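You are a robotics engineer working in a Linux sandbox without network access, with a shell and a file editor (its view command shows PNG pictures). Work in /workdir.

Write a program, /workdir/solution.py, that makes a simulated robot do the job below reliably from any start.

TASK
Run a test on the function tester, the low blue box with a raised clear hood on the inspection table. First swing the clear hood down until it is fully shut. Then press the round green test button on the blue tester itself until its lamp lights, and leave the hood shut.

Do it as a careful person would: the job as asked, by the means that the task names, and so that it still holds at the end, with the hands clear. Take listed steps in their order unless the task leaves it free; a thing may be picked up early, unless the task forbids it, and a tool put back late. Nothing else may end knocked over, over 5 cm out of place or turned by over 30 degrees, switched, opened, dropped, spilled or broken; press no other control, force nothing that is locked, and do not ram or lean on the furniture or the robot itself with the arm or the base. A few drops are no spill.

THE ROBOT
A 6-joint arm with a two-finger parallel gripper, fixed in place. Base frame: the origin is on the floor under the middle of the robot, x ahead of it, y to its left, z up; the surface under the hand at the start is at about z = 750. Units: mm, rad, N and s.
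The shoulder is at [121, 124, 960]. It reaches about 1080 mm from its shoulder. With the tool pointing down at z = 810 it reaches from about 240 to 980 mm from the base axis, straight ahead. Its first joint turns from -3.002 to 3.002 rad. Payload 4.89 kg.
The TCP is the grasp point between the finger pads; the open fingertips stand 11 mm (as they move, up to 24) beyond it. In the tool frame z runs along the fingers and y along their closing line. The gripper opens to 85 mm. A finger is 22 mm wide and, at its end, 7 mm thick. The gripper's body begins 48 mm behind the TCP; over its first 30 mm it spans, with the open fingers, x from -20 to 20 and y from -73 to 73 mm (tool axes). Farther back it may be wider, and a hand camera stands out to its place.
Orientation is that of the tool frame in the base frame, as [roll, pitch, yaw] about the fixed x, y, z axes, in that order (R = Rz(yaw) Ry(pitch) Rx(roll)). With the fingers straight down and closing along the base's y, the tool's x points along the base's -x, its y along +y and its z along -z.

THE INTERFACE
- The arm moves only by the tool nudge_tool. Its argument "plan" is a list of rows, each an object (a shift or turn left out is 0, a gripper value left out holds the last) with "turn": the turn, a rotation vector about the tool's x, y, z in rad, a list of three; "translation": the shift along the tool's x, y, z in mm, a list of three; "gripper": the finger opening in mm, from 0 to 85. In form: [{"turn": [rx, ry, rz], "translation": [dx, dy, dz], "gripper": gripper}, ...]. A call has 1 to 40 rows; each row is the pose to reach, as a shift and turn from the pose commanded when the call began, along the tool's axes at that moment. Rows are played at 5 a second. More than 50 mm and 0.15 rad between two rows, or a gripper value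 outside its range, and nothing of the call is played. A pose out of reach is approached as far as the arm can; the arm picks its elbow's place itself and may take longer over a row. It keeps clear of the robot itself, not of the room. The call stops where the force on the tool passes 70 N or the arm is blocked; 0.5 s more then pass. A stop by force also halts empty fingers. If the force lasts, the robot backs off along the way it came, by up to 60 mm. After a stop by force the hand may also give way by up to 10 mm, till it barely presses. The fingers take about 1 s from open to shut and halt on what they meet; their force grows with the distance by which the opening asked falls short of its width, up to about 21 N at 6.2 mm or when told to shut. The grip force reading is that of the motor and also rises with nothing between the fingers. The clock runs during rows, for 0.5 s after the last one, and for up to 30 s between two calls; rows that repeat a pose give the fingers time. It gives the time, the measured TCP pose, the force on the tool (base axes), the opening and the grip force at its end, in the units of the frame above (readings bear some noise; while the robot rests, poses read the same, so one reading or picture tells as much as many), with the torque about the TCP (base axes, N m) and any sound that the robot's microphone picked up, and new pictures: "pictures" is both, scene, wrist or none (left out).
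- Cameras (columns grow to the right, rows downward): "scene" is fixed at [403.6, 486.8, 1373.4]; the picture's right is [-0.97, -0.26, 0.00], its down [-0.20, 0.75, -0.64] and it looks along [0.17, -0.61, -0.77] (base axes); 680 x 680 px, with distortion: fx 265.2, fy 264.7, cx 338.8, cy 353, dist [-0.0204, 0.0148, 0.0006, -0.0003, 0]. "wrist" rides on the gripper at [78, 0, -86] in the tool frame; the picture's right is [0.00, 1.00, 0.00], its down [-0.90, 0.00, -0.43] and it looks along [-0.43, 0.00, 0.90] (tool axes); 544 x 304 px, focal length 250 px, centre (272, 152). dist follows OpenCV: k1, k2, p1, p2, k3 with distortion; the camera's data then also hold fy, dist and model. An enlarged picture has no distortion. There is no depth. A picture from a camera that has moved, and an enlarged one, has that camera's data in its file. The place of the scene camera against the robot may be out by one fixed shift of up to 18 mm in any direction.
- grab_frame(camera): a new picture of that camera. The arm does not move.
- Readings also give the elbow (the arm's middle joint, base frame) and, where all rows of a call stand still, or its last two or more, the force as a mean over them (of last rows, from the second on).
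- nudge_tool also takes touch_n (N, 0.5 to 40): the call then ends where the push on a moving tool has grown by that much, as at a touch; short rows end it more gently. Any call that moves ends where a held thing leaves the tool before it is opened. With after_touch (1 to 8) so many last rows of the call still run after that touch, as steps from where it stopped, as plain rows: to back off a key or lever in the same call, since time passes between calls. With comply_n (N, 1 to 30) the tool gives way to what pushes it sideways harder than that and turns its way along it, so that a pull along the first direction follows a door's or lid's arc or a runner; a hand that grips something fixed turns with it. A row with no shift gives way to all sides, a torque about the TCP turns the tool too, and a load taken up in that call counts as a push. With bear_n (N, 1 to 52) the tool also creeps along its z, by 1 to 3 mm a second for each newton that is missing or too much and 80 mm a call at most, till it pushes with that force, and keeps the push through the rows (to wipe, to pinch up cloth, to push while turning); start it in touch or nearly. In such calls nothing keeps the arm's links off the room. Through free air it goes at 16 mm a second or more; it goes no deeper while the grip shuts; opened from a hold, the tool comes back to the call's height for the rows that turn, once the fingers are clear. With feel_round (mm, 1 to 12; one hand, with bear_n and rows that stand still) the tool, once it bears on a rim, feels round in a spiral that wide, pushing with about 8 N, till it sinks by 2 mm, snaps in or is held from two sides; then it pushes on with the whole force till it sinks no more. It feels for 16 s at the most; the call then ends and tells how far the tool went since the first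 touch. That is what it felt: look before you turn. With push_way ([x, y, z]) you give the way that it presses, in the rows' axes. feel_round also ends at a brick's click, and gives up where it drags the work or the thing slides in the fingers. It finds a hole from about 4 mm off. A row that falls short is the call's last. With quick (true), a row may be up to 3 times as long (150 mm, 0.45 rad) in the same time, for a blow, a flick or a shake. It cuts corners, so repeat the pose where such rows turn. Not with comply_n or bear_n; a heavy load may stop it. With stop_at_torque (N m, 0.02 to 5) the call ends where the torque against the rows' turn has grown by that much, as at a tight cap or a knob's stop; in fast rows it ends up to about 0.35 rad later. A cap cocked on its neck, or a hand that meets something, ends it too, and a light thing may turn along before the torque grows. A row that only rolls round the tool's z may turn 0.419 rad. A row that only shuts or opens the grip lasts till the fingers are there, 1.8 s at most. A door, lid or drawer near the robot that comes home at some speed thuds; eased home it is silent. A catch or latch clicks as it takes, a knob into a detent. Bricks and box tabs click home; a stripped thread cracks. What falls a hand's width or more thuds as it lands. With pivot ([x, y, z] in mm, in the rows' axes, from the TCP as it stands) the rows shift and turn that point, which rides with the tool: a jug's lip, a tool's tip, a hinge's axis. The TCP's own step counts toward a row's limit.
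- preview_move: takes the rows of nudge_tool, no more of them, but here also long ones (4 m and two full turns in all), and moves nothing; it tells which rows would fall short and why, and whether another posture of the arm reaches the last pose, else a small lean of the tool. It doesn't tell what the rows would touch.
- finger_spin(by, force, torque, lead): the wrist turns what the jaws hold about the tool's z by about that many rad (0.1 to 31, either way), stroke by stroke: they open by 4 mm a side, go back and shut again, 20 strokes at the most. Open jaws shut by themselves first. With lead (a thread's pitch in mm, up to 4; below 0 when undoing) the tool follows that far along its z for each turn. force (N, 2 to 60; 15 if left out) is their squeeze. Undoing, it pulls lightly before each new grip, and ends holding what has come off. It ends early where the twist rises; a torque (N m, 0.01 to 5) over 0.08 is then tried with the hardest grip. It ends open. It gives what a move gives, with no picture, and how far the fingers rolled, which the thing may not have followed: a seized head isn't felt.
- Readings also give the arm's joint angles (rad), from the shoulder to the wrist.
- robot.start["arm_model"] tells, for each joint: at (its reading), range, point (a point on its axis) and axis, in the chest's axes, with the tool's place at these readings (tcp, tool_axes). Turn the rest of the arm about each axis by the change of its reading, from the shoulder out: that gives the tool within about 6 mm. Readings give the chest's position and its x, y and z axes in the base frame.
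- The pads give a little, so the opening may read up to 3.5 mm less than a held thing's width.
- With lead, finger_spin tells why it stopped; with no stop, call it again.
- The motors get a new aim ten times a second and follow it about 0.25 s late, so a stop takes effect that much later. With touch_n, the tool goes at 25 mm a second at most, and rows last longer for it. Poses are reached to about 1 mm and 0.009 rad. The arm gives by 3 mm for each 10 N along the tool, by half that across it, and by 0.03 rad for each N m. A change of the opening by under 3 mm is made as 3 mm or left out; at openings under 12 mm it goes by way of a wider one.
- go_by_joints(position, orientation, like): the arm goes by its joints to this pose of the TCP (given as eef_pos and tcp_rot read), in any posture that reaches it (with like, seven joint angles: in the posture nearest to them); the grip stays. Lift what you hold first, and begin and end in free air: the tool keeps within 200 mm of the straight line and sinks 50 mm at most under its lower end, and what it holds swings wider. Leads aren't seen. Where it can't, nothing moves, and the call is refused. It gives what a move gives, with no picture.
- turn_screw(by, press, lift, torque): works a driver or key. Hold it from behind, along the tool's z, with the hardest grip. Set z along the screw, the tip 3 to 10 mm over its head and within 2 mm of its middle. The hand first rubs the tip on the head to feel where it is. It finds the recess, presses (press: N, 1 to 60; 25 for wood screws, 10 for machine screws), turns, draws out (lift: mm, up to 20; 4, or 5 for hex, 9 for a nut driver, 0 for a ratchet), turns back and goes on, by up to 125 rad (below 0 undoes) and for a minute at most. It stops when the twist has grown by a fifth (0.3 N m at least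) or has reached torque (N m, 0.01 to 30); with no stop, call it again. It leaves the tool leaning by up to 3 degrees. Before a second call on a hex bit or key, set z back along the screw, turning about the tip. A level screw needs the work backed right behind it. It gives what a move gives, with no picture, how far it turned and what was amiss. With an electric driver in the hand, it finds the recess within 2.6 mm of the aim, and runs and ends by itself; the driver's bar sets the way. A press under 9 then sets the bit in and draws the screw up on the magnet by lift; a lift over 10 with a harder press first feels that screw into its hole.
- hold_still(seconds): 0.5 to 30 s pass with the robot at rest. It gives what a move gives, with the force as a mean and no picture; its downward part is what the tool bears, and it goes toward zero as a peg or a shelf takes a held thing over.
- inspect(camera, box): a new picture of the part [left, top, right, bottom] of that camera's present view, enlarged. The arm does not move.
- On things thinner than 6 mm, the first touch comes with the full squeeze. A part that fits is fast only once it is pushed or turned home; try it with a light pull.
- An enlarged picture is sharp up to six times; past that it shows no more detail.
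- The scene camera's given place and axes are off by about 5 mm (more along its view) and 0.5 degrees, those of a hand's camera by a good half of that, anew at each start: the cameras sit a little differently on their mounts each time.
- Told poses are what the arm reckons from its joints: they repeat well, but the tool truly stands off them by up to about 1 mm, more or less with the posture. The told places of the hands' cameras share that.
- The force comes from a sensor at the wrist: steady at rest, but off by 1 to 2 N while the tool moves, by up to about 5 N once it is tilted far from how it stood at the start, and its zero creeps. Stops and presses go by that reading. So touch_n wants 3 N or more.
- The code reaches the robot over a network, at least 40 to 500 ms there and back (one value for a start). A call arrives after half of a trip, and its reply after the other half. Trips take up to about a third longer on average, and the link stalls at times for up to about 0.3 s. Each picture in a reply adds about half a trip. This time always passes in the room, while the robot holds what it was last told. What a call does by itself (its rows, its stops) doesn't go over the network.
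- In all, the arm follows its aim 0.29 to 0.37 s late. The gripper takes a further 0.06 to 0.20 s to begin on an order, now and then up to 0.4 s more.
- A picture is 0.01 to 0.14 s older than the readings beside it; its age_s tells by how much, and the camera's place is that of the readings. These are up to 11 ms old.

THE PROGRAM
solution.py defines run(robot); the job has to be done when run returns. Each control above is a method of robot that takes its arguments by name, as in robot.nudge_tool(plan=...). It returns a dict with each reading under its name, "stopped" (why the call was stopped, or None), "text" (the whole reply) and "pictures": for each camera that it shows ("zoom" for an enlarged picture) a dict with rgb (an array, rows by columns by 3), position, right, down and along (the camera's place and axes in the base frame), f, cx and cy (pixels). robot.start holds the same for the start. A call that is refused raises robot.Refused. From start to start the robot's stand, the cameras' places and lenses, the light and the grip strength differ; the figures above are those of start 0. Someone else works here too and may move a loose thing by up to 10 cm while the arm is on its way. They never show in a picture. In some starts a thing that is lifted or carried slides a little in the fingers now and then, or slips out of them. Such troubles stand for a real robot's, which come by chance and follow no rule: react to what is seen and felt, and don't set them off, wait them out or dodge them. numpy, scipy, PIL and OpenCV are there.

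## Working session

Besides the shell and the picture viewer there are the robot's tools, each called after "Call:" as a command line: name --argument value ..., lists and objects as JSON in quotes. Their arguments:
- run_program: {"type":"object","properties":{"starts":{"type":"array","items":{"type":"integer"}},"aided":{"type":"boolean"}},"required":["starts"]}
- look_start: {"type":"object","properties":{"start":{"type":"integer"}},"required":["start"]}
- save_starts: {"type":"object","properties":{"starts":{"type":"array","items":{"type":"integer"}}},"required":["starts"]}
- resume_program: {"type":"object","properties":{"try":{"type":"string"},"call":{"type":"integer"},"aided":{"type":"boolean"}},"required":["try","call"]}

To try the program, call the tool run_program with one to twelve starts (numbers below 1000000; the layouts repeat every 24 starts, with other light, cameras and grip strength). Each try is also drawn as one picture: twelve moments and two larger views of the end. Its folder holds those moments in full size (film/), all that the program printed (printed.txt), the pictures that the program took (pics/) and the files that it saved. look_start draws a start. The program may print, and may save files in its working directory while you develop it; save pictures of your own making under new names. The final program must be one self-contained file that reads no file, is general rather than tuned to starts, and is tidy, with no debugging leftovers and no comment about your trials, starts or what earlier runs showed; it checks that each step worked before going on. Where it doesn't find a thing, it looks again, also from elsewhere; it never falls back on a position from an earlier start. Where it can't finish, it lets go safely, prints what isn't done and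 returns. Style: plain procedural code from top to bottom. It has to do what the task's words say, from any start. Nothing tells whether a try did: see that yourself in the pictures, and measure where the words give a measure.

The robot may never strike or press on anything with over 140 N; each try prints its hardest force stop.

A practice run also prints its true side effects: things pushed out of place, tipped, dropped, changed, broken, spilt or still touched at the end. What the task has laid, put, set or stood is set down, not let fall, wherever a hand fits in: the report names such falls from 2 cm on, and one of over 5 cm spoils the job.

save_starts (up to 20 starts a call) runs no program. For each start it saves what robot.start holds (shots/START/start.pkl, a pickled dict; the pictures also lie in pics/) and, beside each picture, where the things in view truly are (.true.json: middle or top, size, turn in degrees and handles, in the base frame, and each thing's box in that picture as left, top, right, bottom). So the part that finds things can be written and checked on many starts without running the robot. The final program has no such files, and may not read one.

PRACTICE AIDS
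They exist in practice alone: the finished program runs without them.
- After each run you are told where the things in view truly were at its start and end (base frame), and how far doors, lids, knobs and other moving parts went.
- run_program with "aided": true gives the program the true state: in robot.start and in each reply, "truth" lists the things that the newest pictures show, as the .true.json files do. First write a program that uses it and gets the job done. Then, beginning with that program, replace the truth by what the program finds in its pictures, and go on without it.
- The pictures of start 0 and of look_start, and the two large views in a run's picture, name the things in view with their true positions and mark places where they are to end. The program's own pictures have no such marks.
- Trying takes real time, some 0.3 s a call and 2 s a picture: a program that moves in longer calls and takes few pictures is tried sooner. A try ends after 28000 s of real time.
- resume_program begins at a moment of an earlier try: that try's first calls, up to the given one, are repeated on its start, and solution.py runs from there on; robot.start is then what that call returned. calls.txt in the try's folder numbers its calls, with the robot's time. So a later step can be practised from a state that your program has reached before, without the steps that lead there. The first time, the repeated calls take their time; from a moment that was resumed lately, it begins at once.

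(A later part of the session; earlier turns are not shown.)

View /workdir/my/o.png

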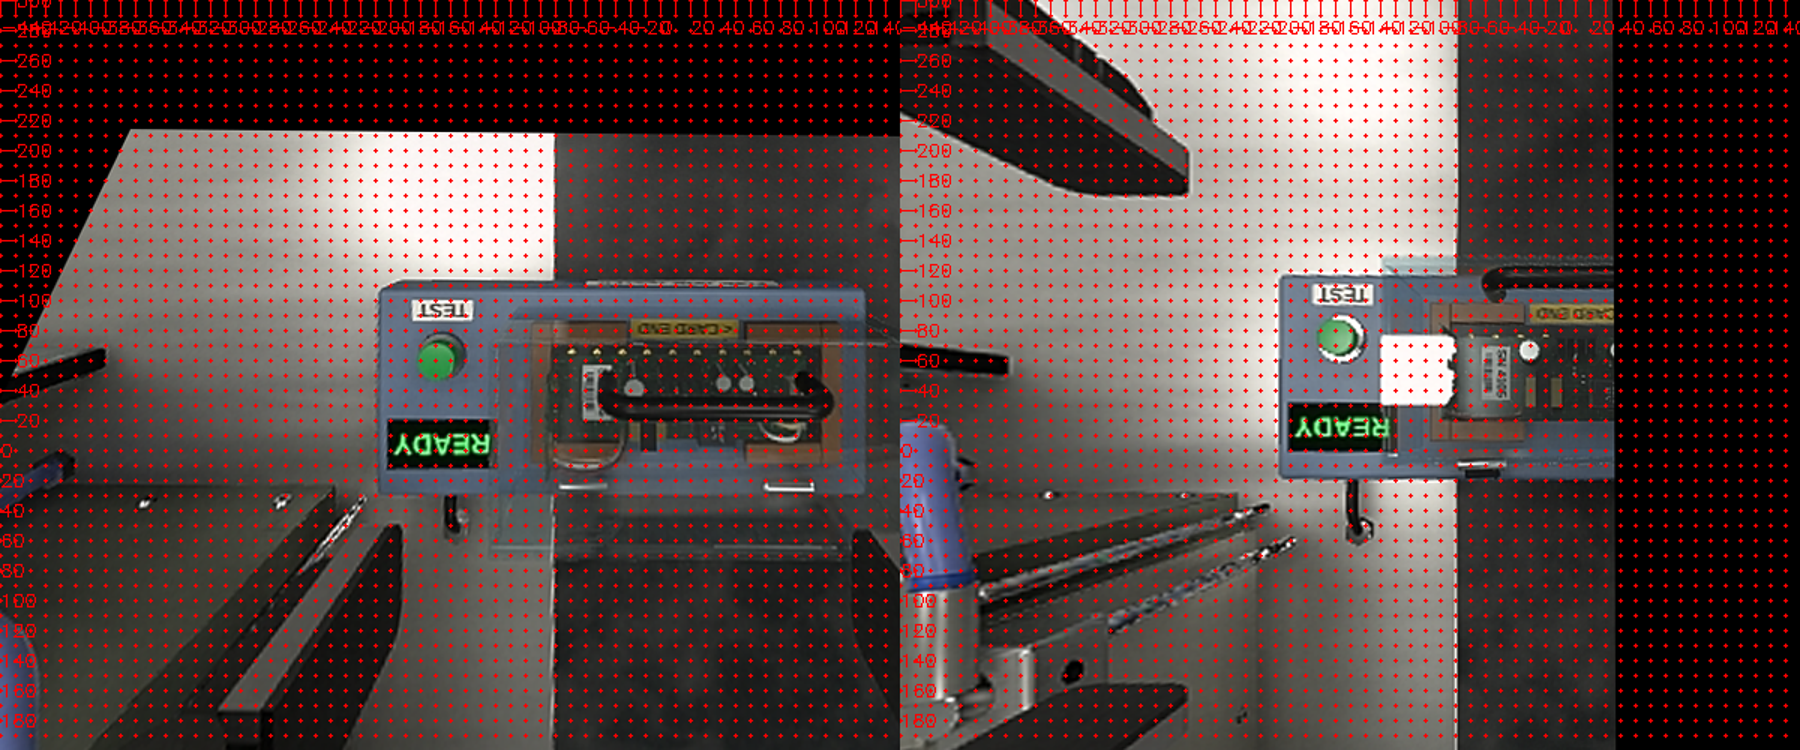

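Create /workdir/solution.py:
```python
"""Shut the function tester's clear hood, then press its green test button.

The tester's own frame has its origin on the blue top under the middle of the
hinge, x along the hinge toward the button, y to the back and z up. A "tester"
is that frame's [x, y, z, yaw] in the base frame. Lengths are in mm, the hood's
angle is in degrees from shut, and all other angles are in rad.
"""
import cv2
import numpy as np
from scipy.optimize import least_squares
from scipy.spatial.transform import Rotation

UP = np.array([0.0, 0.0, 1.0])
TABLE_Z = 750.0
FINGERTIP = 24.0

# What the tester looks like from above: colour, x from and to, y from and to.
GREY, BLUE, ORANGE, YELLOW = (90, 90, 90), (88, 108, 138), (135, 92, 60), (185, 155, 50)
WHITE, GREEN, DARK, LETTERS = (215, 215, 215), (50, 150, 75), (25, 35, 28), (45, 120, 60)
TOP_PARTS = [
    (BLUE, -107, 182, -112, 9),           # box
    (ORANGE, -90.5, 90.5, -93, -12),      # nest
    (BLUE, -35, 35, -93, -12),            # gaps in the nest
    (DARK, -79, 79, -81, -24),            # board
    (YELLOW, -32, 32, -94.5, -83.5),      # nest label
    (WHITE, 127, 163, -106, -94),         # button label
    (DARK, 113, 177, -34, -5),            # display
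    (LETTERS, 117, 173, -25.5, -13.5),    # word on the display
]
# Landmarks on the top: middle and half size of the patch that is matched.
LANDMARKS = [
    ((145, -100, 0), (23, 9)), ((145, -19.5, 0), (35, 18)), ((145, -72.5, 8), (16, 16)),
    ((0, -89, 0), (40, 9)), ((-78, -52.5, 5), (20, 47)), ((70, -87, 5), (28, 12)),
    ((-62, -87, 5), (36, 12)),
]
BOX_HEIGHT = 36.0
BOX_MIDDLE = np.array([38.0, -52.0, 0.0])
BUTTON, BUTTON_RADIUS = np.array([145.0, -72.5, 12.0]), 11.0
DISPLAY = np.array([145.0, -19.5, 0.0])
HINGE = np.array([0.0, 0.0, 5.0])
HINGE_TO_BAR = np.array([0.0, -84.5, 99.0])
# The handle's bar and two legs, from the bar's middle: ends and number of samples.
HANDLE_RODS = [((-35, 0, 0), (35, 0, 0), 36), ((-45, 0, -26), (-45, 0, -10), 9),
               ((45, 0, -26), (45, 0, -10), 9)]

# Headings of the hand against the tester's x. For the press its thin side faces the hood.
ALONG_HINGE, FROM_FRONT, FOR_PRESS = np.radians([0, 90, 150])
# Views in the tester's frame: TCP, heading, lean.
FRONT_VIEW = ((40, -100, 225), FROM_FRONT, 0.0)
STEEP_VIEW = ((40, -35, 175), FROM_FRONT, 0.3)
SIDE_VIEW = ((-20, -5, 195), ALONG_HINGE, 0.0)
VIEW_SHIFTS = [(0, 0, 0), (-20, 20, 20), (15, -25, 30)]

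HANDLE_OPENING = 28.0
TCP_OVER_BAR = 10.0
HOVER_OVER_BAR = 80.0
SHUT_WITHIN = 2.5


# ---------------------------------------------------------------- geometry

def place(tester, points):
    """Points of the tester's frame in the base frame."""
    turn = Rotation.from_euler("z", tester[3]).as_matrix()
    return tester[:3] + np.asarray(points, float) @ turn.T


def handle_at(tester, angle, offset=(0, 0, 0)):
    """Where the handle's bar, or a point beside it, is at this angle of the hood."""
    swing = Rotation.from_euler("x", -angle, degrees=True)
    return place(tester, HINGE + swing.apply(HINGE_TO_BAR + offset))


def hand_axes(heading, lean=0.0):
    """Fingers down, camera looking along the heading; a lean makes it look more steeply."""
    return Rotation.from_euler("ZY", [heading, np.pi + lean]).as_matrix()


def grid(middle, half, step):
    """A level lattice of points round a middle."""
    x, y = np.meshgrid(*[m + step * np.arange(-round(h / step), round(h / step) + 1)
                         for m, h in zip(middle, half)])
    return np.stack([x, y, np.full(x.shape, float(middle[2]))], axis=-1)


def project(picture, points):
    """The pixels at which points of the base frame show."""
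    rays = points - picture["position"]
    depth = np.maximum(rays @ picture["along"], 1.0)
    x = np.clip(rays @ picture["right"] / depth, -2, 2)
    y = np.clip(rays @ picture["down"] / depth, -2, 2)
    k1, k2, p1, p2, k3 = picture.get("dist", np.zeros(5))
    r2 = np.minimum(x * x + y * y, 3.5)
    gain = 1 + r2 * (k1 + r2 * (k2 + r2 * k3))
    column = x * gain + 2 * p1 * x * y + p2 * (r2 + 2 * x * x)
    row = y * gain + p1 * (r2 + 2 * y * y) + 2 * p2 * x * y
    return np.stack([picture["f"] * column + picture["cx"],
                     picture.get("fy", picture["f"]) * row + picture["cy"]], axis=-1)


def remount(picture, mount):
    """The picture with its camera shifted and turned by the error of its mount."""
    told = np.column_stack([picture["right"], picture["down"], picture["along"]])
    right, down, along = (told @ Rotation.from_rotvec(mount[3:]).as_matrix()).T
    return dict(picture, position=picture["position"] + told @ mount[:3],
                right=right, down=down, along=along)


# ---------------------------------------------------------------- seeing

def colours(picture, points):
    """The colours that the picture shows at a lattice of points."""
    pixels = (project(picture, points) - 0.5).astype(np.float32)
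    return cv2.remap(picture["rgb"].astype(np.float32), pixels, None, cv2.INTER_LINEAR,
                     borderValue=GREY)


def drawing(points):
    """The colours that the tester's top has at a lattice of its own points."""
    x, y = points[..., 0], points[..., 1]
    image = np.full(points.shape, GREY, np.float32)
    for colour, x0, x1, y0, y1 in TOP_PARTS:
        image[(x >= x0) & (x <= x1) & (y >= y0) & (y <= y1)] = colour
    image[np.hypot(x - BUTTON[0], y - BUTTON[1]) <= BUTTON_RADIUS] = GREEN
    return image


def tint(image, blur, brightness=0.0):
    """Log colours with only a share of the brightness left, so that the light matters little."""
    logs = np.log(image + 25)
    return cv2.GaussianBlur(logs - (1 - brightness) * logs.mean(axis=-1, keepdims=True), (0, 0), blur)


def peak(scores, model, points):
    """The best score of a template match, and the lattice point under the model's middle."""
    _, score, _, (column, row) = cv2.minMaxLoc(scores)
    return score, points[row + model.shape[0] // 2, column + model.shape[1] // 2]


def spot_tester(pictures):
    """The tester's rough pose, sought at every place and yaw within reach, or None."""
    step, reach = 8, 1100
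    model = tint(drawing(grid(BOX_MIDDLE, (170, 85), step)), 0.7)
    contrast = ((model - model.mean(axis=(0, 1))) ** 2).sum()
    plane = grid((0, 0, TABLE_Z + BOX_HEIGHT), (reach, reach), step)
    middle = len(plane) // 2
    best_score, best = 0.5, None
    for picture in pictures:
        from_above = tint(colours(picture, plane), 0.6)
        for degrees in range(-180, 180, 6):
            turned = cv2.warpAffine(from_above, cv2.getRotationMatrix2D((middle, middle), degrees, 1),
                                    plane.shape[:2])
            scores = cv2.matchTemplate(turned, model, cv2.TM_CCOEFF_NORMED)
            scores[cv2.matchTemplate(turned, model, cv2.TM_CCOEFF) < 0.25 * contrast] = 0
            score, point = peak(scores, model, plane)
            if score > best_score and np.hypot(point[0], point[1]) < reach:
                yaw = np.radians(degrees)
                origin = place(np.array([0, 0, 0, yaw]), point - BOX_MIDDLE)
                best_score, best = score, np.append(origin, yaw)
    return best


def sight_landmarks(picture, tester):
    """The landmarks found near their expected places: picture, own point and pixel of each."""
    sightings = []
    for middle, half in LANDMARKS:
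        model = tint(drawing(grid(middle, half, 0.5)), 2, brightness=0.2)
        points = place(tester, grid(middle, np.add(half, 20), 0.5))
        seen = tint(colours(picture, points), 1, brightness=0.2)
        score, point = peak(cv2.matchTemplate(seen, model, cv2.TM_CCOEFF_NORMED), model, points)
        if score > 0.6:
            sightings.append((picture, middle, project(picture, point)))
    return sightings


def fit_tester(sightings, tester):
    """The tester's pose and the hand camera's mount error, and how many sightings agree."""
    pixel_spread, mount_spread = 0.5, np.array([2, 2, 4, 0.004, 0.004, 0.004])

    def misses(guess):
        return np.array([project(remount(picture, guess[4:]), place(guess[:4], point)) - pixel
                         for picture, point, pixel in sightings])

    def residuals(guess):
        return np.append(misses(guess) / pixel_spread, guess[4:] / mount_spread)

    best = least_squares(residuals, np.append(tester, np.zeros(6)), loss="soft_l1", f_scale=2,
                         x_scale="jac").x
    return best[:4], best[4:], np.sum(np.linalg.norm(misses(best), axis=1) < 2)


def hood_angle(picture, tester):
    """The angle at which the handle shows as a dark rod, or None."""
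    angles = np.arange(-6, 110, 0.5)
    scores = []
    for angle in angles:
        darkness = []
        for start, end, count in HANDLE_RODS:
            rod = handle_at(tester, angle, np.linspace(start, end, count))
            across = np.cross(rod[-1] - rod[0], rod[0] - picture["position"])
            stripes = rod[:, None] + np.outer([-7, -3, 3, 7], across / np.linalg.norm(across))
            light = np.log(colours(picture, stripes).mean(axis=-1) + 10)
            darkness.extend(np.minimum(light[:, 0] - light[:, 1], light[:, 3] - light[:, 2]))
        scores.append(np.tanh(np.array(darkness) / 0.4).mean())
    return angles[np.argmax(scores)] if max(scores) > 0.33 else None


def display_word(picture, tester, margin=0):
    """The display's glowing letters, as seen from straight above."""
    image = colours(picture, place(tester, grid(DISPLAY, (28 + margin, 10 + margin), 0.5)))
    return cv2.GaussianBlur(image[..., 1] - (image[..., 0] + image[..., 2]) / 2, (0, 0), 1)


def display_changed(before, after, tester):
    """Whether the display is lit with another word than before."""
    old, new = display_word(before, tester, margin=3), display_word(after, tester)
    likeness = cv2.matchTemplate(old, new, cv2.TM_CCOEFF_NORMED).max()
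    return new.std() > 0.3 * old.std() and likeness < 0.7


# ---------------------------------------------------------------- moving

def play(robot, now, shifts, turns=None, opening=None, **options):
    """Play rows given as shifts along the base's axes; `now` takes the new readings."""
    axes = Rotation.from_euler("xyz", now["tcp_rot"]).as_matrix()
    plan = [{"translation": (shift @ axes).tolist()} for shift in shifts]
    for index, row in enumerate(plan):
        if turns is not None:
            row["turn"] = turns[index].tolist()
        if opening is not None:
            row["gripper"] = opening
    reply = robot.nudge_tool(plan=plan, **options)
    now.clear()
    now.update(reply)


def move(robot, now, target, axes, step=35.0, **options):
    """Go straight toward a pose and settle there."""
    present = Rotation.from_euler("xyz", now["tcp_rot"]).as_matrix()
    shift = target - now["eef_pos"]
    turn = Rotation.from_matrix(present.T @ axes).as_rotvec()
    rows = min(38, 1 + int(max(np.linalg.norm(shift) / step, np.linalg.norm(turn) / 0.12)))
    shares = np.minimum(np.arange(1, rows + 3) / rows, 1)
    play(robot, now, np.outer(shares, shift), np.outer(shares, turn), **options)


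def travel(robot, now, target, axes, **options):
    """A move through free air, which has to arrive."""
    move(robot, now, target, axes, **options)
    if not now["stopped"] and np.linalg.norm(target - now["eef_pos"]) > 8:
        move(robot, now, target, axes, **options)
    if np.linalg.norm(target - now["eef_pos"]) > 8:
        raise RuntimeError(f"the hand did not get to {target.round()} ({now['stopped']})")


def set_fingers(robot, now, opening):
    play(robot, now, np.zeros((3, 3)), opening=opening)


def lift(robot, now, height):
    play(robot, now, np.outer(np.linspace(0, height, 7)[1:], UP))


def look(robot, now, tester, view, shift=(0, 0, 0), opening=85.0):
    """A picture of the hand camera from a view in the tester's frame."""
    spot, heading, lean = view
    travel(robot, now, place(tester, np.add(spot, shift)), hand_axes(tester[3] + heading, lean),
           opening=opening, pictures="wrist")
    return now["pictures"]["wrist"]


def holds_bar(now):
    return 5 < now["grip_width"] < 14


def clicked(now):
    return "click" in str(now.get("heard"))


# ---------------------------------------------------------------- the steps

def find_tester(robot, now):
    """The tester's rough pose; where no picture shows it, the hand looks round."""
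    tester = spot_tester(now["pictures"].values())
    for bearing in (0.0, 0.6, 1.2, 0.3, -0.6, -1.2):
        if tester is not None:
            break
        lookout = np.array([480 * np.cos(bearing), 480 * np.sin(bearing), TABLE_Z + 370])
        travel(robot, now, lookout, hand_axes(bearing, -0.25), opening=85.0, pictures="both")
        tester = spot_tester(now["pictures"].values())
    if tester is None:
        raise RuntimeError("the tester was not found")
    return tester


def measure_tester(robot, now, rough):
    """The tester's exact pose and the camera's mount error, from three close views."""
    for shift in VIEW_SHIFTS:
        picture = look(robot, now, rough, FRONT_VIEW, shift)
        tester = spot_tester([picture])
        if tester is None:
            continue
        rough = tester
        sightings = sight_landmarks(picture, tester)
        if len(sightings) < 5:
            continue
        tester, mount, agreeing = fit_tester(sightings, tester)
        if agreeing < 5:
            continue
        for view in (STEEP_VIEW, SIDE_VIEW):
            sightings += sight_landmarks(look(robot, now, tester, view, shift), tester)
        tester, mount, agreeing = fit_tester(sightings, tester)
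        if agreeing >= 16:
            return tester, mount
    raise RuntimeError("the tester could not be measured from close by")


def find_handle(robot, now, tester, mount):
    """The hood's rough angle, from the last picture or else from further views."""
    angle = hood_angle(remount(now["pictures"]["wrist"], mount), tester)
    for shift in ((0, 0, 10), (0, 60, 10), (0, -60, 10)):
        if angle is not None:
            break
        angle = hood_angle(remount(look(robot, now, tester, SIDE_VIEW, shift), mount), tester)
    if angle is None:
        raise RuntimeError("the hood's handle was not found")
    return angle


def hover_over_handle(robot, now, tester, mount, angle):
    """Bring the parted fingers over the handle; gives the hood's angle as seen from there."""
    axes = hand_axes(tester[3] + ALONG_HINGE)
    for _ in range(4):
        travel(robot, now, handle_at(tester, angle) + HOVER_OVER_BAR * UP, axes,
               opening=HANDLE_OPENING, pictures="wrist")
        seen = hood_angle(remount(now["pictures"]["wrist"], mount), tester)
        if seen is not None and abs(seen - angle) < 6:
            return seen
        angle = find_handle(robot, now, tester, mount)
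    raise RuntimeError("the hood's handle was not seen under the hand")


def swing_down(robot, now, tester, angle):
    """Take the handle and ease the hood along its arc; gives whether it was felt to come home."""
    axes = hand_axes(tester[3] + ALONG_HINGE)
    bar = handle_at(tester, angle)
    travel(robot, now, bar + 60 * UP, axes)
    move(robot, now, bar + TCP_OVER_BAR * UP, axes, step=5, touch_n=7)
    if now["stopped"]:
        return False
    set_fingers(robot, now, 0.0)
    if not holds_bar(now):
        return False

    nearly_shut = min(angle, 7.0)
    if angle > nearly_shut:
        angles = np.linspace(angle, nearly_shut, 2 + int((angle - nearly_shut) / 2.7))[1:]
        play(robot, now, [handle_at(tester, a) - bar for a in angles], touch_n=22)
        if now["stopped"] or not holds_bar(now):
            return False
    bar = handle_at(tester, nearly_shut)
    play(robot, now, [handle_at(tester, nearly_shut - a) - bar for a in np.arange(0.5, 13, 0.5)],
         touch_n=9)
    left_to_go = handle_at(tester, 0) + TCP_OVER_BAR * UP - now["eef_pos"]
    met_its_stop = bool(now["stopped"]) and holds_bar(now) and np.linalg.norm(left_to_go) < 4
    return clicked(now) or met_its_stop


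def angle_under_hand(now, tester):
    """The hood's angle that would put the handle between the fingers."""
    angles = np.arange(0, 110, 0.5)
    gaps = [np.linalg.norm(handle_at(tester, a) + TCP_OVER_BAR * UP - now["eef_pos"]) for a in angles]
    return angles[np.argmin(gaps)]


def shut_hood(robot, now, tester, mount):
    """Shut the hood; it has to be felt to come home, and be seen shut once it is let go."""
    angle = hover_over_handle(robot, now, tester, mount, find_handle(robot, now, tester, mount))
    for _ in range(4):
        came_home = swing_down(robot, now, tester, angle)
        let_go_at = angle_under_hand(now, tester)
        set_fingers(robot, now, HANDLE_OPENING)
        angle = hover_over_handle(robot, now, tester, mount, let_go_at)
        if came_home and abs(angle) <= SHUT_WITHIN:
            return
    raise RuntimeError(f"the hood did not come home, it stands at {angle:.0f} degrees")


def press_button(robot, now, tester, mount):
    """Press the button to its stop and hold it there, until the tester's display answers."""
    axes = hand_axes(tester[3] + FOR_PRESS)
    view = (BUTTON + 170 * UP, FOR_PRESS, 0.0)
    touching = place(tester, BUTTON) + FINGERTIP * UP
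    before = remount(look(robot, now, tester, view, opening=0.0), mount)
    for force in (7, 11, 15):
        travel(robot, now, touching + 50 * UP, axes, step=20)
        travel(robot, now, touching + 15 * UP, axes, step=5, touch_n=7)
        play(robot, now, np.outer(-2.0 * np.arange(1, 16), UP), touch_n=force, after_touch=1)
        on_button = clicked(now) or abs(now["eef_pos"][2] - touching[2]) < 8
        if on_button:
            robot.hold_still(seconds=3.5)
        lift(robot, now, 60)
        after = remount(look(robot, now, tester, view, opening=0.0), mount)
        if on_button and display_changed(before, after, tester):
            return
    raise RuntimeError("the tester did not answer to its button")


def hood_is_shut(robot, now, tester, mount):
    """Draw the hand clear and see whether the hood is still shut."""
    for shift in VIEW_SHIFTS:
        angle = hood_angle(remount(look(robot, now, tester, FRONT_VIEW, shift), mount), tester)
        if angle is not None and abs(angle) <= SHUT_WITHIN:
            return True
    return False


def let_go(robot, now):
    """Free what the fingers hold and, where the hand is low, draw it up."""
    if holds_bar(now):
        set_fingers(robot, now, HANDLE_OPENING)
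    if now["eef_pos"][2] < TABLE_Z + 200:
        lift(robot, now, TABLE_Z + 220 - now["eef_pos"][2])


def run(robot):
    now = dict(robot.start)
    undone = "shutting the hood and pressing the test button"
    try:
        rough = find_tester(robot, now)
        tester, mount = measure_tester(robot, now, rough)
        shut_hood(robot, now, tester, mount)
        undone = "pressing the test button"
        press_button(robot, now, tester, mount)
        undone = "leaving the hood shut"
        if not hood_is_shut(robot, now, tester, mount):
            shut_hood(robot, now, tester, mount)
        print("Done: the hood is shut and the test has run.")
    except (RuntimeError, robot.Refused) as trouble:
        print(f"Not done: {undone}, as {trouble}.")
        let_go(robot, now)
```

```text
Existing file was successfully overwritten at /workdir/solution.py
```

```bash
cd /workdir && cat > t5.py <<'EOF'
from solution import *
import solution,pickle,json,time,sys
np.set_printoptions(precision=2,suppress=True,linewidth=200)
print(hand_axes(0),hand_axes(np.pi/4,.3)); import aided1; print(aided1.down(-np.array([1,1,0])/2**.5,.3))
log=[];op=solution.peak
def pk(*a):
    r=op(*a);log.append(r[0]);return r
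solution.peak=pk
for s in range(32):
    d=pickle.load(open(f'shots/{s}/start.pkl','rb'))
    th=[t for n in ('scene','wrist') for t in json.load(open(f'shots/{s}/pics/000_{n}.true.json'))['things'] if t['name']=='tester hood'][0]
    piv=np.array(th['pivot']);line=f"{s:2d}"
    for n in ('scene','wrist'):
        log.clear();t0=time.process_time();r=spot_tester([d['pictures'][n]]);L=np.array(log);A=np.arange(-180,180,6)
        line+=f" | {L.max():.2f}/{L[abs(A+45)>30].max():.2f} "+("None" if r is None else f"{np.round(r[:2]-piv[:2])} {np.degrees(r[3]):.0f}")
    print(line,f"{time.process_time()-t0:.1f}s")
EOF
python3 t5.py
```

```text
[[-1.  0.  0.]
 [ 0.  1.  0.]
 [-0.  0. -1.]] [[-0.68 -0.71 -0.21]
 [-0.68  0.71 -0.21]
 [ 0.3   0.   -0.96]]
[[-0.68 -0.71 -0.21]
 [-0.68  0.71 -0.21]
 [ 0.3   0.   -0.96]]
 0 | 0.76/0.40 [ 9. 11.] -42 | 0.66/0.34 [-8.  4.] -42 1.8s
 1 | 0.70/0.41 [-13.  10.] -48 | 0.76/0.38 [ 9. -3.] -48 1.8s
 2 | 0.68/0.40 [6. 0.] -42 | 0.82/0.38 [ 6. -2.] -48 1.9s
 3 | 0.65/0.40 [18. 23.] -48 | 0.77/0.40 [-2. -1.] -42 1.9s
 4 | 0.70/0.41 [-1.  9.] -48 | 0.72/0.33 [0. 2.] -42 2.0s
 5 | 0.70/0.42 [ 1. 25.] -48 | 0.65/0.37 [ 6. -3.] -48 2.0s
 6 | 0.68/0.39 [-5. 12.] -48 | 0.67/0.36 [6. 1.] -48 2.0s
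 7 | 0.62/0.38 [18. 48.] -48 | 0.81/0.35 [ 9. -3.] -48 2.0s
 8 | 0.70/0.40 [ 1. 15.] -48 | 0.72/0.39 [ 6. -2.] -48 2.0s
 9 | 0.76/0.40 [-2. -1.] -42 | 0.72/0.38 [  5. -11.] -48 1.9s
10 | 0.62/0.39 [16. 19.] -42 | 0.82/0.37 [0. 2.] -42 2.0s
11 | 0.65/0.41 [-0.  6.] -42 | 0.74/0.39 [ 6. -2.] -48 1.8s
12 | 0.64/0.42 [18. 11.] -48 | 0.66/0.34 [6. 1.] -48 1.8s
13 | 0.68/0.41 [ 5. 19.] -42 | 0.73/0.37 [ 6. -4.] -42 1.8s
14 | 0.69/0.39 [-6. 10.] -42 | 0.50/0.37 [6. 8.] -48 2.0s
15 | 0.66/0.42 [ 8. 34.] -48 | 0.83/0.36 [6. 1.] -48 2.0s
16 | 0.66/0.41 [ 4. 30.] -42 | 0.65/0.42 [0. 2.] -42 1.9s
17 | 0.65/0.41 [15. 35.] -42 | 0.83/0.35 [ 6. -2.] -48 1.9s
18 | 0.75/0.38 [-6.  7.] -42 | 0.83/0.38 [ 9. -3.] -48 2.0s
19 | 0.69/0.42 [18. 20.] -48 | 0.81/0.33 [ 6. -2.] -48 1.9s
20 | 0.67/0.40 [25. 48.] -48 | 0.72/0.39 [17. -3.] -48 1.9s
21 | 0.67/0.41 [38. 36.] -42 | 0.63/0.41 [11. -8.] -48 2.0s
22 | 0.70/0.41 [-1. 16.] -42 | 0.78/0.39 [ 6. -3.] -48 1.9s
23 | 0.61/0.39 [-3. 51.] -42 | 0.81/0.37 [6. 9.] -48 1.9s
24 | 0.68/0.42 [ 2. 27.] -42 | 0.83/0.36 [-2. 10.] -42 2.0s
25 | 0.65/0.41 [11. 20.] -48 | 0.72/0.40 [ 4. -8.] -48 2.0s
26 | 0.62/0.40 [13. 26.] -48 | 0.83/0.37 [6. 0.] -42 1.9s
27 | 0.71/0.41 [-10.  18.] -48 | 0.83/0.34 [6. 1.] -48 2.0s
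28 | 0.65/0.39 [-1. 13.] -42 | 0.75/0.40 [0. 2.] -42 1.9s
29 | 0.66/0.40 [10. 17.] -42 | 0.57/0.38 [11. -8.] -48 1.9s
30 | 0.68/0.39 [12. 17.] -48 | 0.77/0.40 [11. -5.] -48 1.9s
31 | 0.62/0.40 [23. 31.] -48 | 0.62/0.39 [  1. -10.] -42 1.9s
```

```bash
cd /workdir && python3 - <<'EOF'
s=open('solution.py').read()
s=s.replace("""        set_fingers(robot, now, HANDLE_OPENING)
        angle = hover_over_handle""","""        set_fingers(robot, now, HANDLE_OPENING)
        lift(robot, now, 55)
        angle = hover_over_handle""")
open('solution.py','w').write(s)
EOF
```

```text
(no output)
```

Call:
run_program --starts '[100,101,102,103]'

```text
start 100: the program ran to its end; ended at 68 s after 20 calls; force stops 0; side effects: none; picture: runs/008_start100/film.png
truly, at the start (base frame, mm): tester hood middle [665.0, 502.0, 844.0], turned to 92.0 degrees (shut 0.0, open 92.0); test button middle [682.0, 315.0, 794.0], slid to -0.0 (shut 0.0, open 3.0); plug-in relay middle [593.0, 451.0, 803.0], turned 45.0 degrees; power board middle [599.0, 432.0, 813.0], turned 45.0 degrees; plug-in relay middle [453.0, 544.0, 759.0], turned -25.0 degrees; calibration plate middle [368.0, 643.0, 757.0], turned -41.0 degrees
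truly, at the end (base frame, mm): tester hood middle [593.0, 430.0, 837.0], turned to -0.0 degrees (shut 0.0, open 92.0); test button middle [682.0, 315.0, 794.0], slid to -0.0 (shut 0.0, open 3.0); power board middle [599.0, 432.0, 813.0], turned 45.0 degrees; plug-in relay middle [593.0, 451.0, 803.0], turned 45.0 degrees; plug-in relay middle [453.0, 544.0, 759.0], turned -25.0 degrees; calibration plate middle [368.0, 643.0, 757.0], turned -41.0 degrees; sensor board strip middle [1022.0, 362.0, 951.0], turned -45.0 degrees
truly, parts that move: tester hood turns from 0 (shut) to 92 (open) degrees: 92 at the start, -0 to 92 on the way, -0 at the end; test button slides from 0 (shut) to 3 (open) mm: -0 at the start, -0 to 3 on the way, -0 at the end; tool drawer slides from 0 (shut) to 380 (open) mm: 0 at the start, 0 to 0 on the way, 0 at the end; sliding clamp rail slides from 0 (shut) to 14 (open) mm: -0 at the start, -0 to -0 on the way, -0 at the end; belt speed dial turns from -90 (shut) to 90 (open) degrees: 0 at the start, 0 to 0 on the way, 0 at the end
Done: the hood is shut and the test has run.

start 101: the program ran to its end; ended at 68 s after 20 calls; force stops 0; side effects: none; picture: runs/008_start101/film.png
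truly, at the start (base frame, mm): tester hood middle [700.0, 467.0, 844.0], turned to 92.0 degrees (shut 0.0, open 92.0); test button middle [718.0, 279.0, 794.0], slid to -0.0 (shut 0.0, open 3.0)
truly, at the end (base frame, mm): tester hood middle [628.0, 395.0, 837.0], turned to -0.0 degrees (shut 0.0, open 92.0); test button middle [718.0, 279.0, 794.0], slid to -0.0 (shut 0.0, open 3.0); power board middle [634.0, 396.0, 813.0], turned 45.0 degrees; plug-in relay middle [629.0, 416.0, 803.0], turned 45.0 degrees; plug-in relay middle [488.0, 509.0, 759.0], turned -25.0 degrees; calibration plate middle [403.0, 608.0, 757.0], turned -41.0 degrees; sensor board strip middle [1058.0, 327.0, 951.0], turned -45.0 degrees
truly, parts that move: tester hood turns from 0 (shut) to 92 (open) degrees: 92 at the start, -0 to 92 on the way, -0 at the end; test button slides from 0 (shut) to 3 (open) mm: -0 at the start, -0 to 3 on the way, -0 at the end; tool drawer slides from 0 (shut) to 380 (open) mm: 0 at the start, 0 to 0 on the way, 0 at the end; sliding clamp rail slides from 0 (shut) to 14 (open) mm: -0 at the start, -0 to -0 on the way, -0 at the end; belt speed dial turns from -90 (shut) to 90 (open) degrees: 0 at the start, 0 to 0 on the way, 0 at the end
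Done: the hood is shut and the test has run.

start 102: the program ran to its end; ended at 72 s after 20 calls; force stops 0; side effects: none; picture: runs/008_start102/film.png
truly, at the start (base frame, mm): tester hood middle [665.0, 432.0, 844.0], turned to 92.0 degrees (shut 0.0, open 92.0); test button middle [682.0, 244.0, 794.0], slid to -0.0 (shut 0.0, open 3.0)
truly, at the end (base frame, mm): tester hood middle [593.0, 360.0, 837.0], turned to -0.0 degrees (shut 0.0, open 92.0); test button middle [682.0, 244.0, 794.0], slid to -0.0 (shut 0.0, open 3.0); power board middle [599.0, 361.0, 813.0], turned 45.0 degrees; plug-in relay middle [593.0, 381.0, 803.0], turned 45.0 degrees; plug-in relay middle [452.0, 474.0, 759.0], turned -25.0 degrees; calibration plate middle [367.0, 573.0, 757.0], turned -41.0 degrees; sensor board strip middle [1022.0, 292.0, 951.0], turned -45.0 degrees
truly, parts that move: tester hood turns from 0 (shut) to 92 (open) degrees: 92 at the start, -0 to 92 on the way, -0 at the end; test button slides from 0 (shut) to 3 (open) mm: -0 at the start, -0 to 3 on the way, -0 at the end; tool drawer slides from 0 (shut) to 380 (open) mm: 0 at the start, 0 to 0 on the way, 0 at the end; sliding clamp rail slides from 0 (shut) to 14 (open) mm: -0 at the start, -0 to -0 on the way, -0 at the end; belt speed dial turns from -90 (shut) to 90 (open) degrees: 0 at the start, 0 to 0 on the way, 0 at the end
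Done: the hood is shut and the test has run.

start 103: the program ran to its end; ended at 68 s after 20 calls; force stops 0; side effects: none; picture: runs/008_start103/film.png
truly, at the start (base frame, mm): tester hood middle [665.0, 502.0, 844.0], turned to 92.0 degrees (shut 0.0, open 92.0); test button middle [682.0, 315.0, 794.0], slid to -0.0 (shut 0.0, open 3.0); power board middle [599.0, 432.0, 813.0], turned 45.0 degrees; plug-in relay middle [593.0, 451.0, 803.0], turned 45.0 degrees
truly, at the end (base frame, mm): tester hood middle [593.0, 430.0, 837.0], turned to -0.0 degrees (shut 0.0, open 92.0); test button middle [682.0, 315.0, 794.0], slid to -0.0 (shut 0.0, open 3.0); power board middle [599.0, 432.0, 813.0], turned 45.0 degrees; plug-in relay middle [593.0, 451.0, 803.0], turned 45.0 degrees; plug-in relay middle [453.0, 544.0, 759.0], turned -25.0 degrees; calibration plate middle [368.0, 643.0, 757.0], turned -41.0 degrees; sensor board strip middle [1022.0, 362.0, 951.0], turned -45.0 degrees
truly, parts that move: tester hood turns from 0 (shut) to 92 (open) degrees: 92 at the start, 0 to 92 on the way, -0 at the end; test button slides from 0 (shut) to 3 (open) mm: -0 at the start, -0 to 3 on the way, -0 at the end; tool drawer slides from 0 (shut) to 380 (open) mm: 0 at the start, 0 to 0 on the way, 0 at the end; sliding clamp rail slides from 0 (shut) to 14 (open) mm: -0 at the start, -0 to -0 on the way, -0 at the end; belt speed dial turns from -90 (shut) to 90 (open) degrees: 0 at the start, 0 to 0 on the way, 0 at the end
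Done: the hood is shut and the test has run.
```

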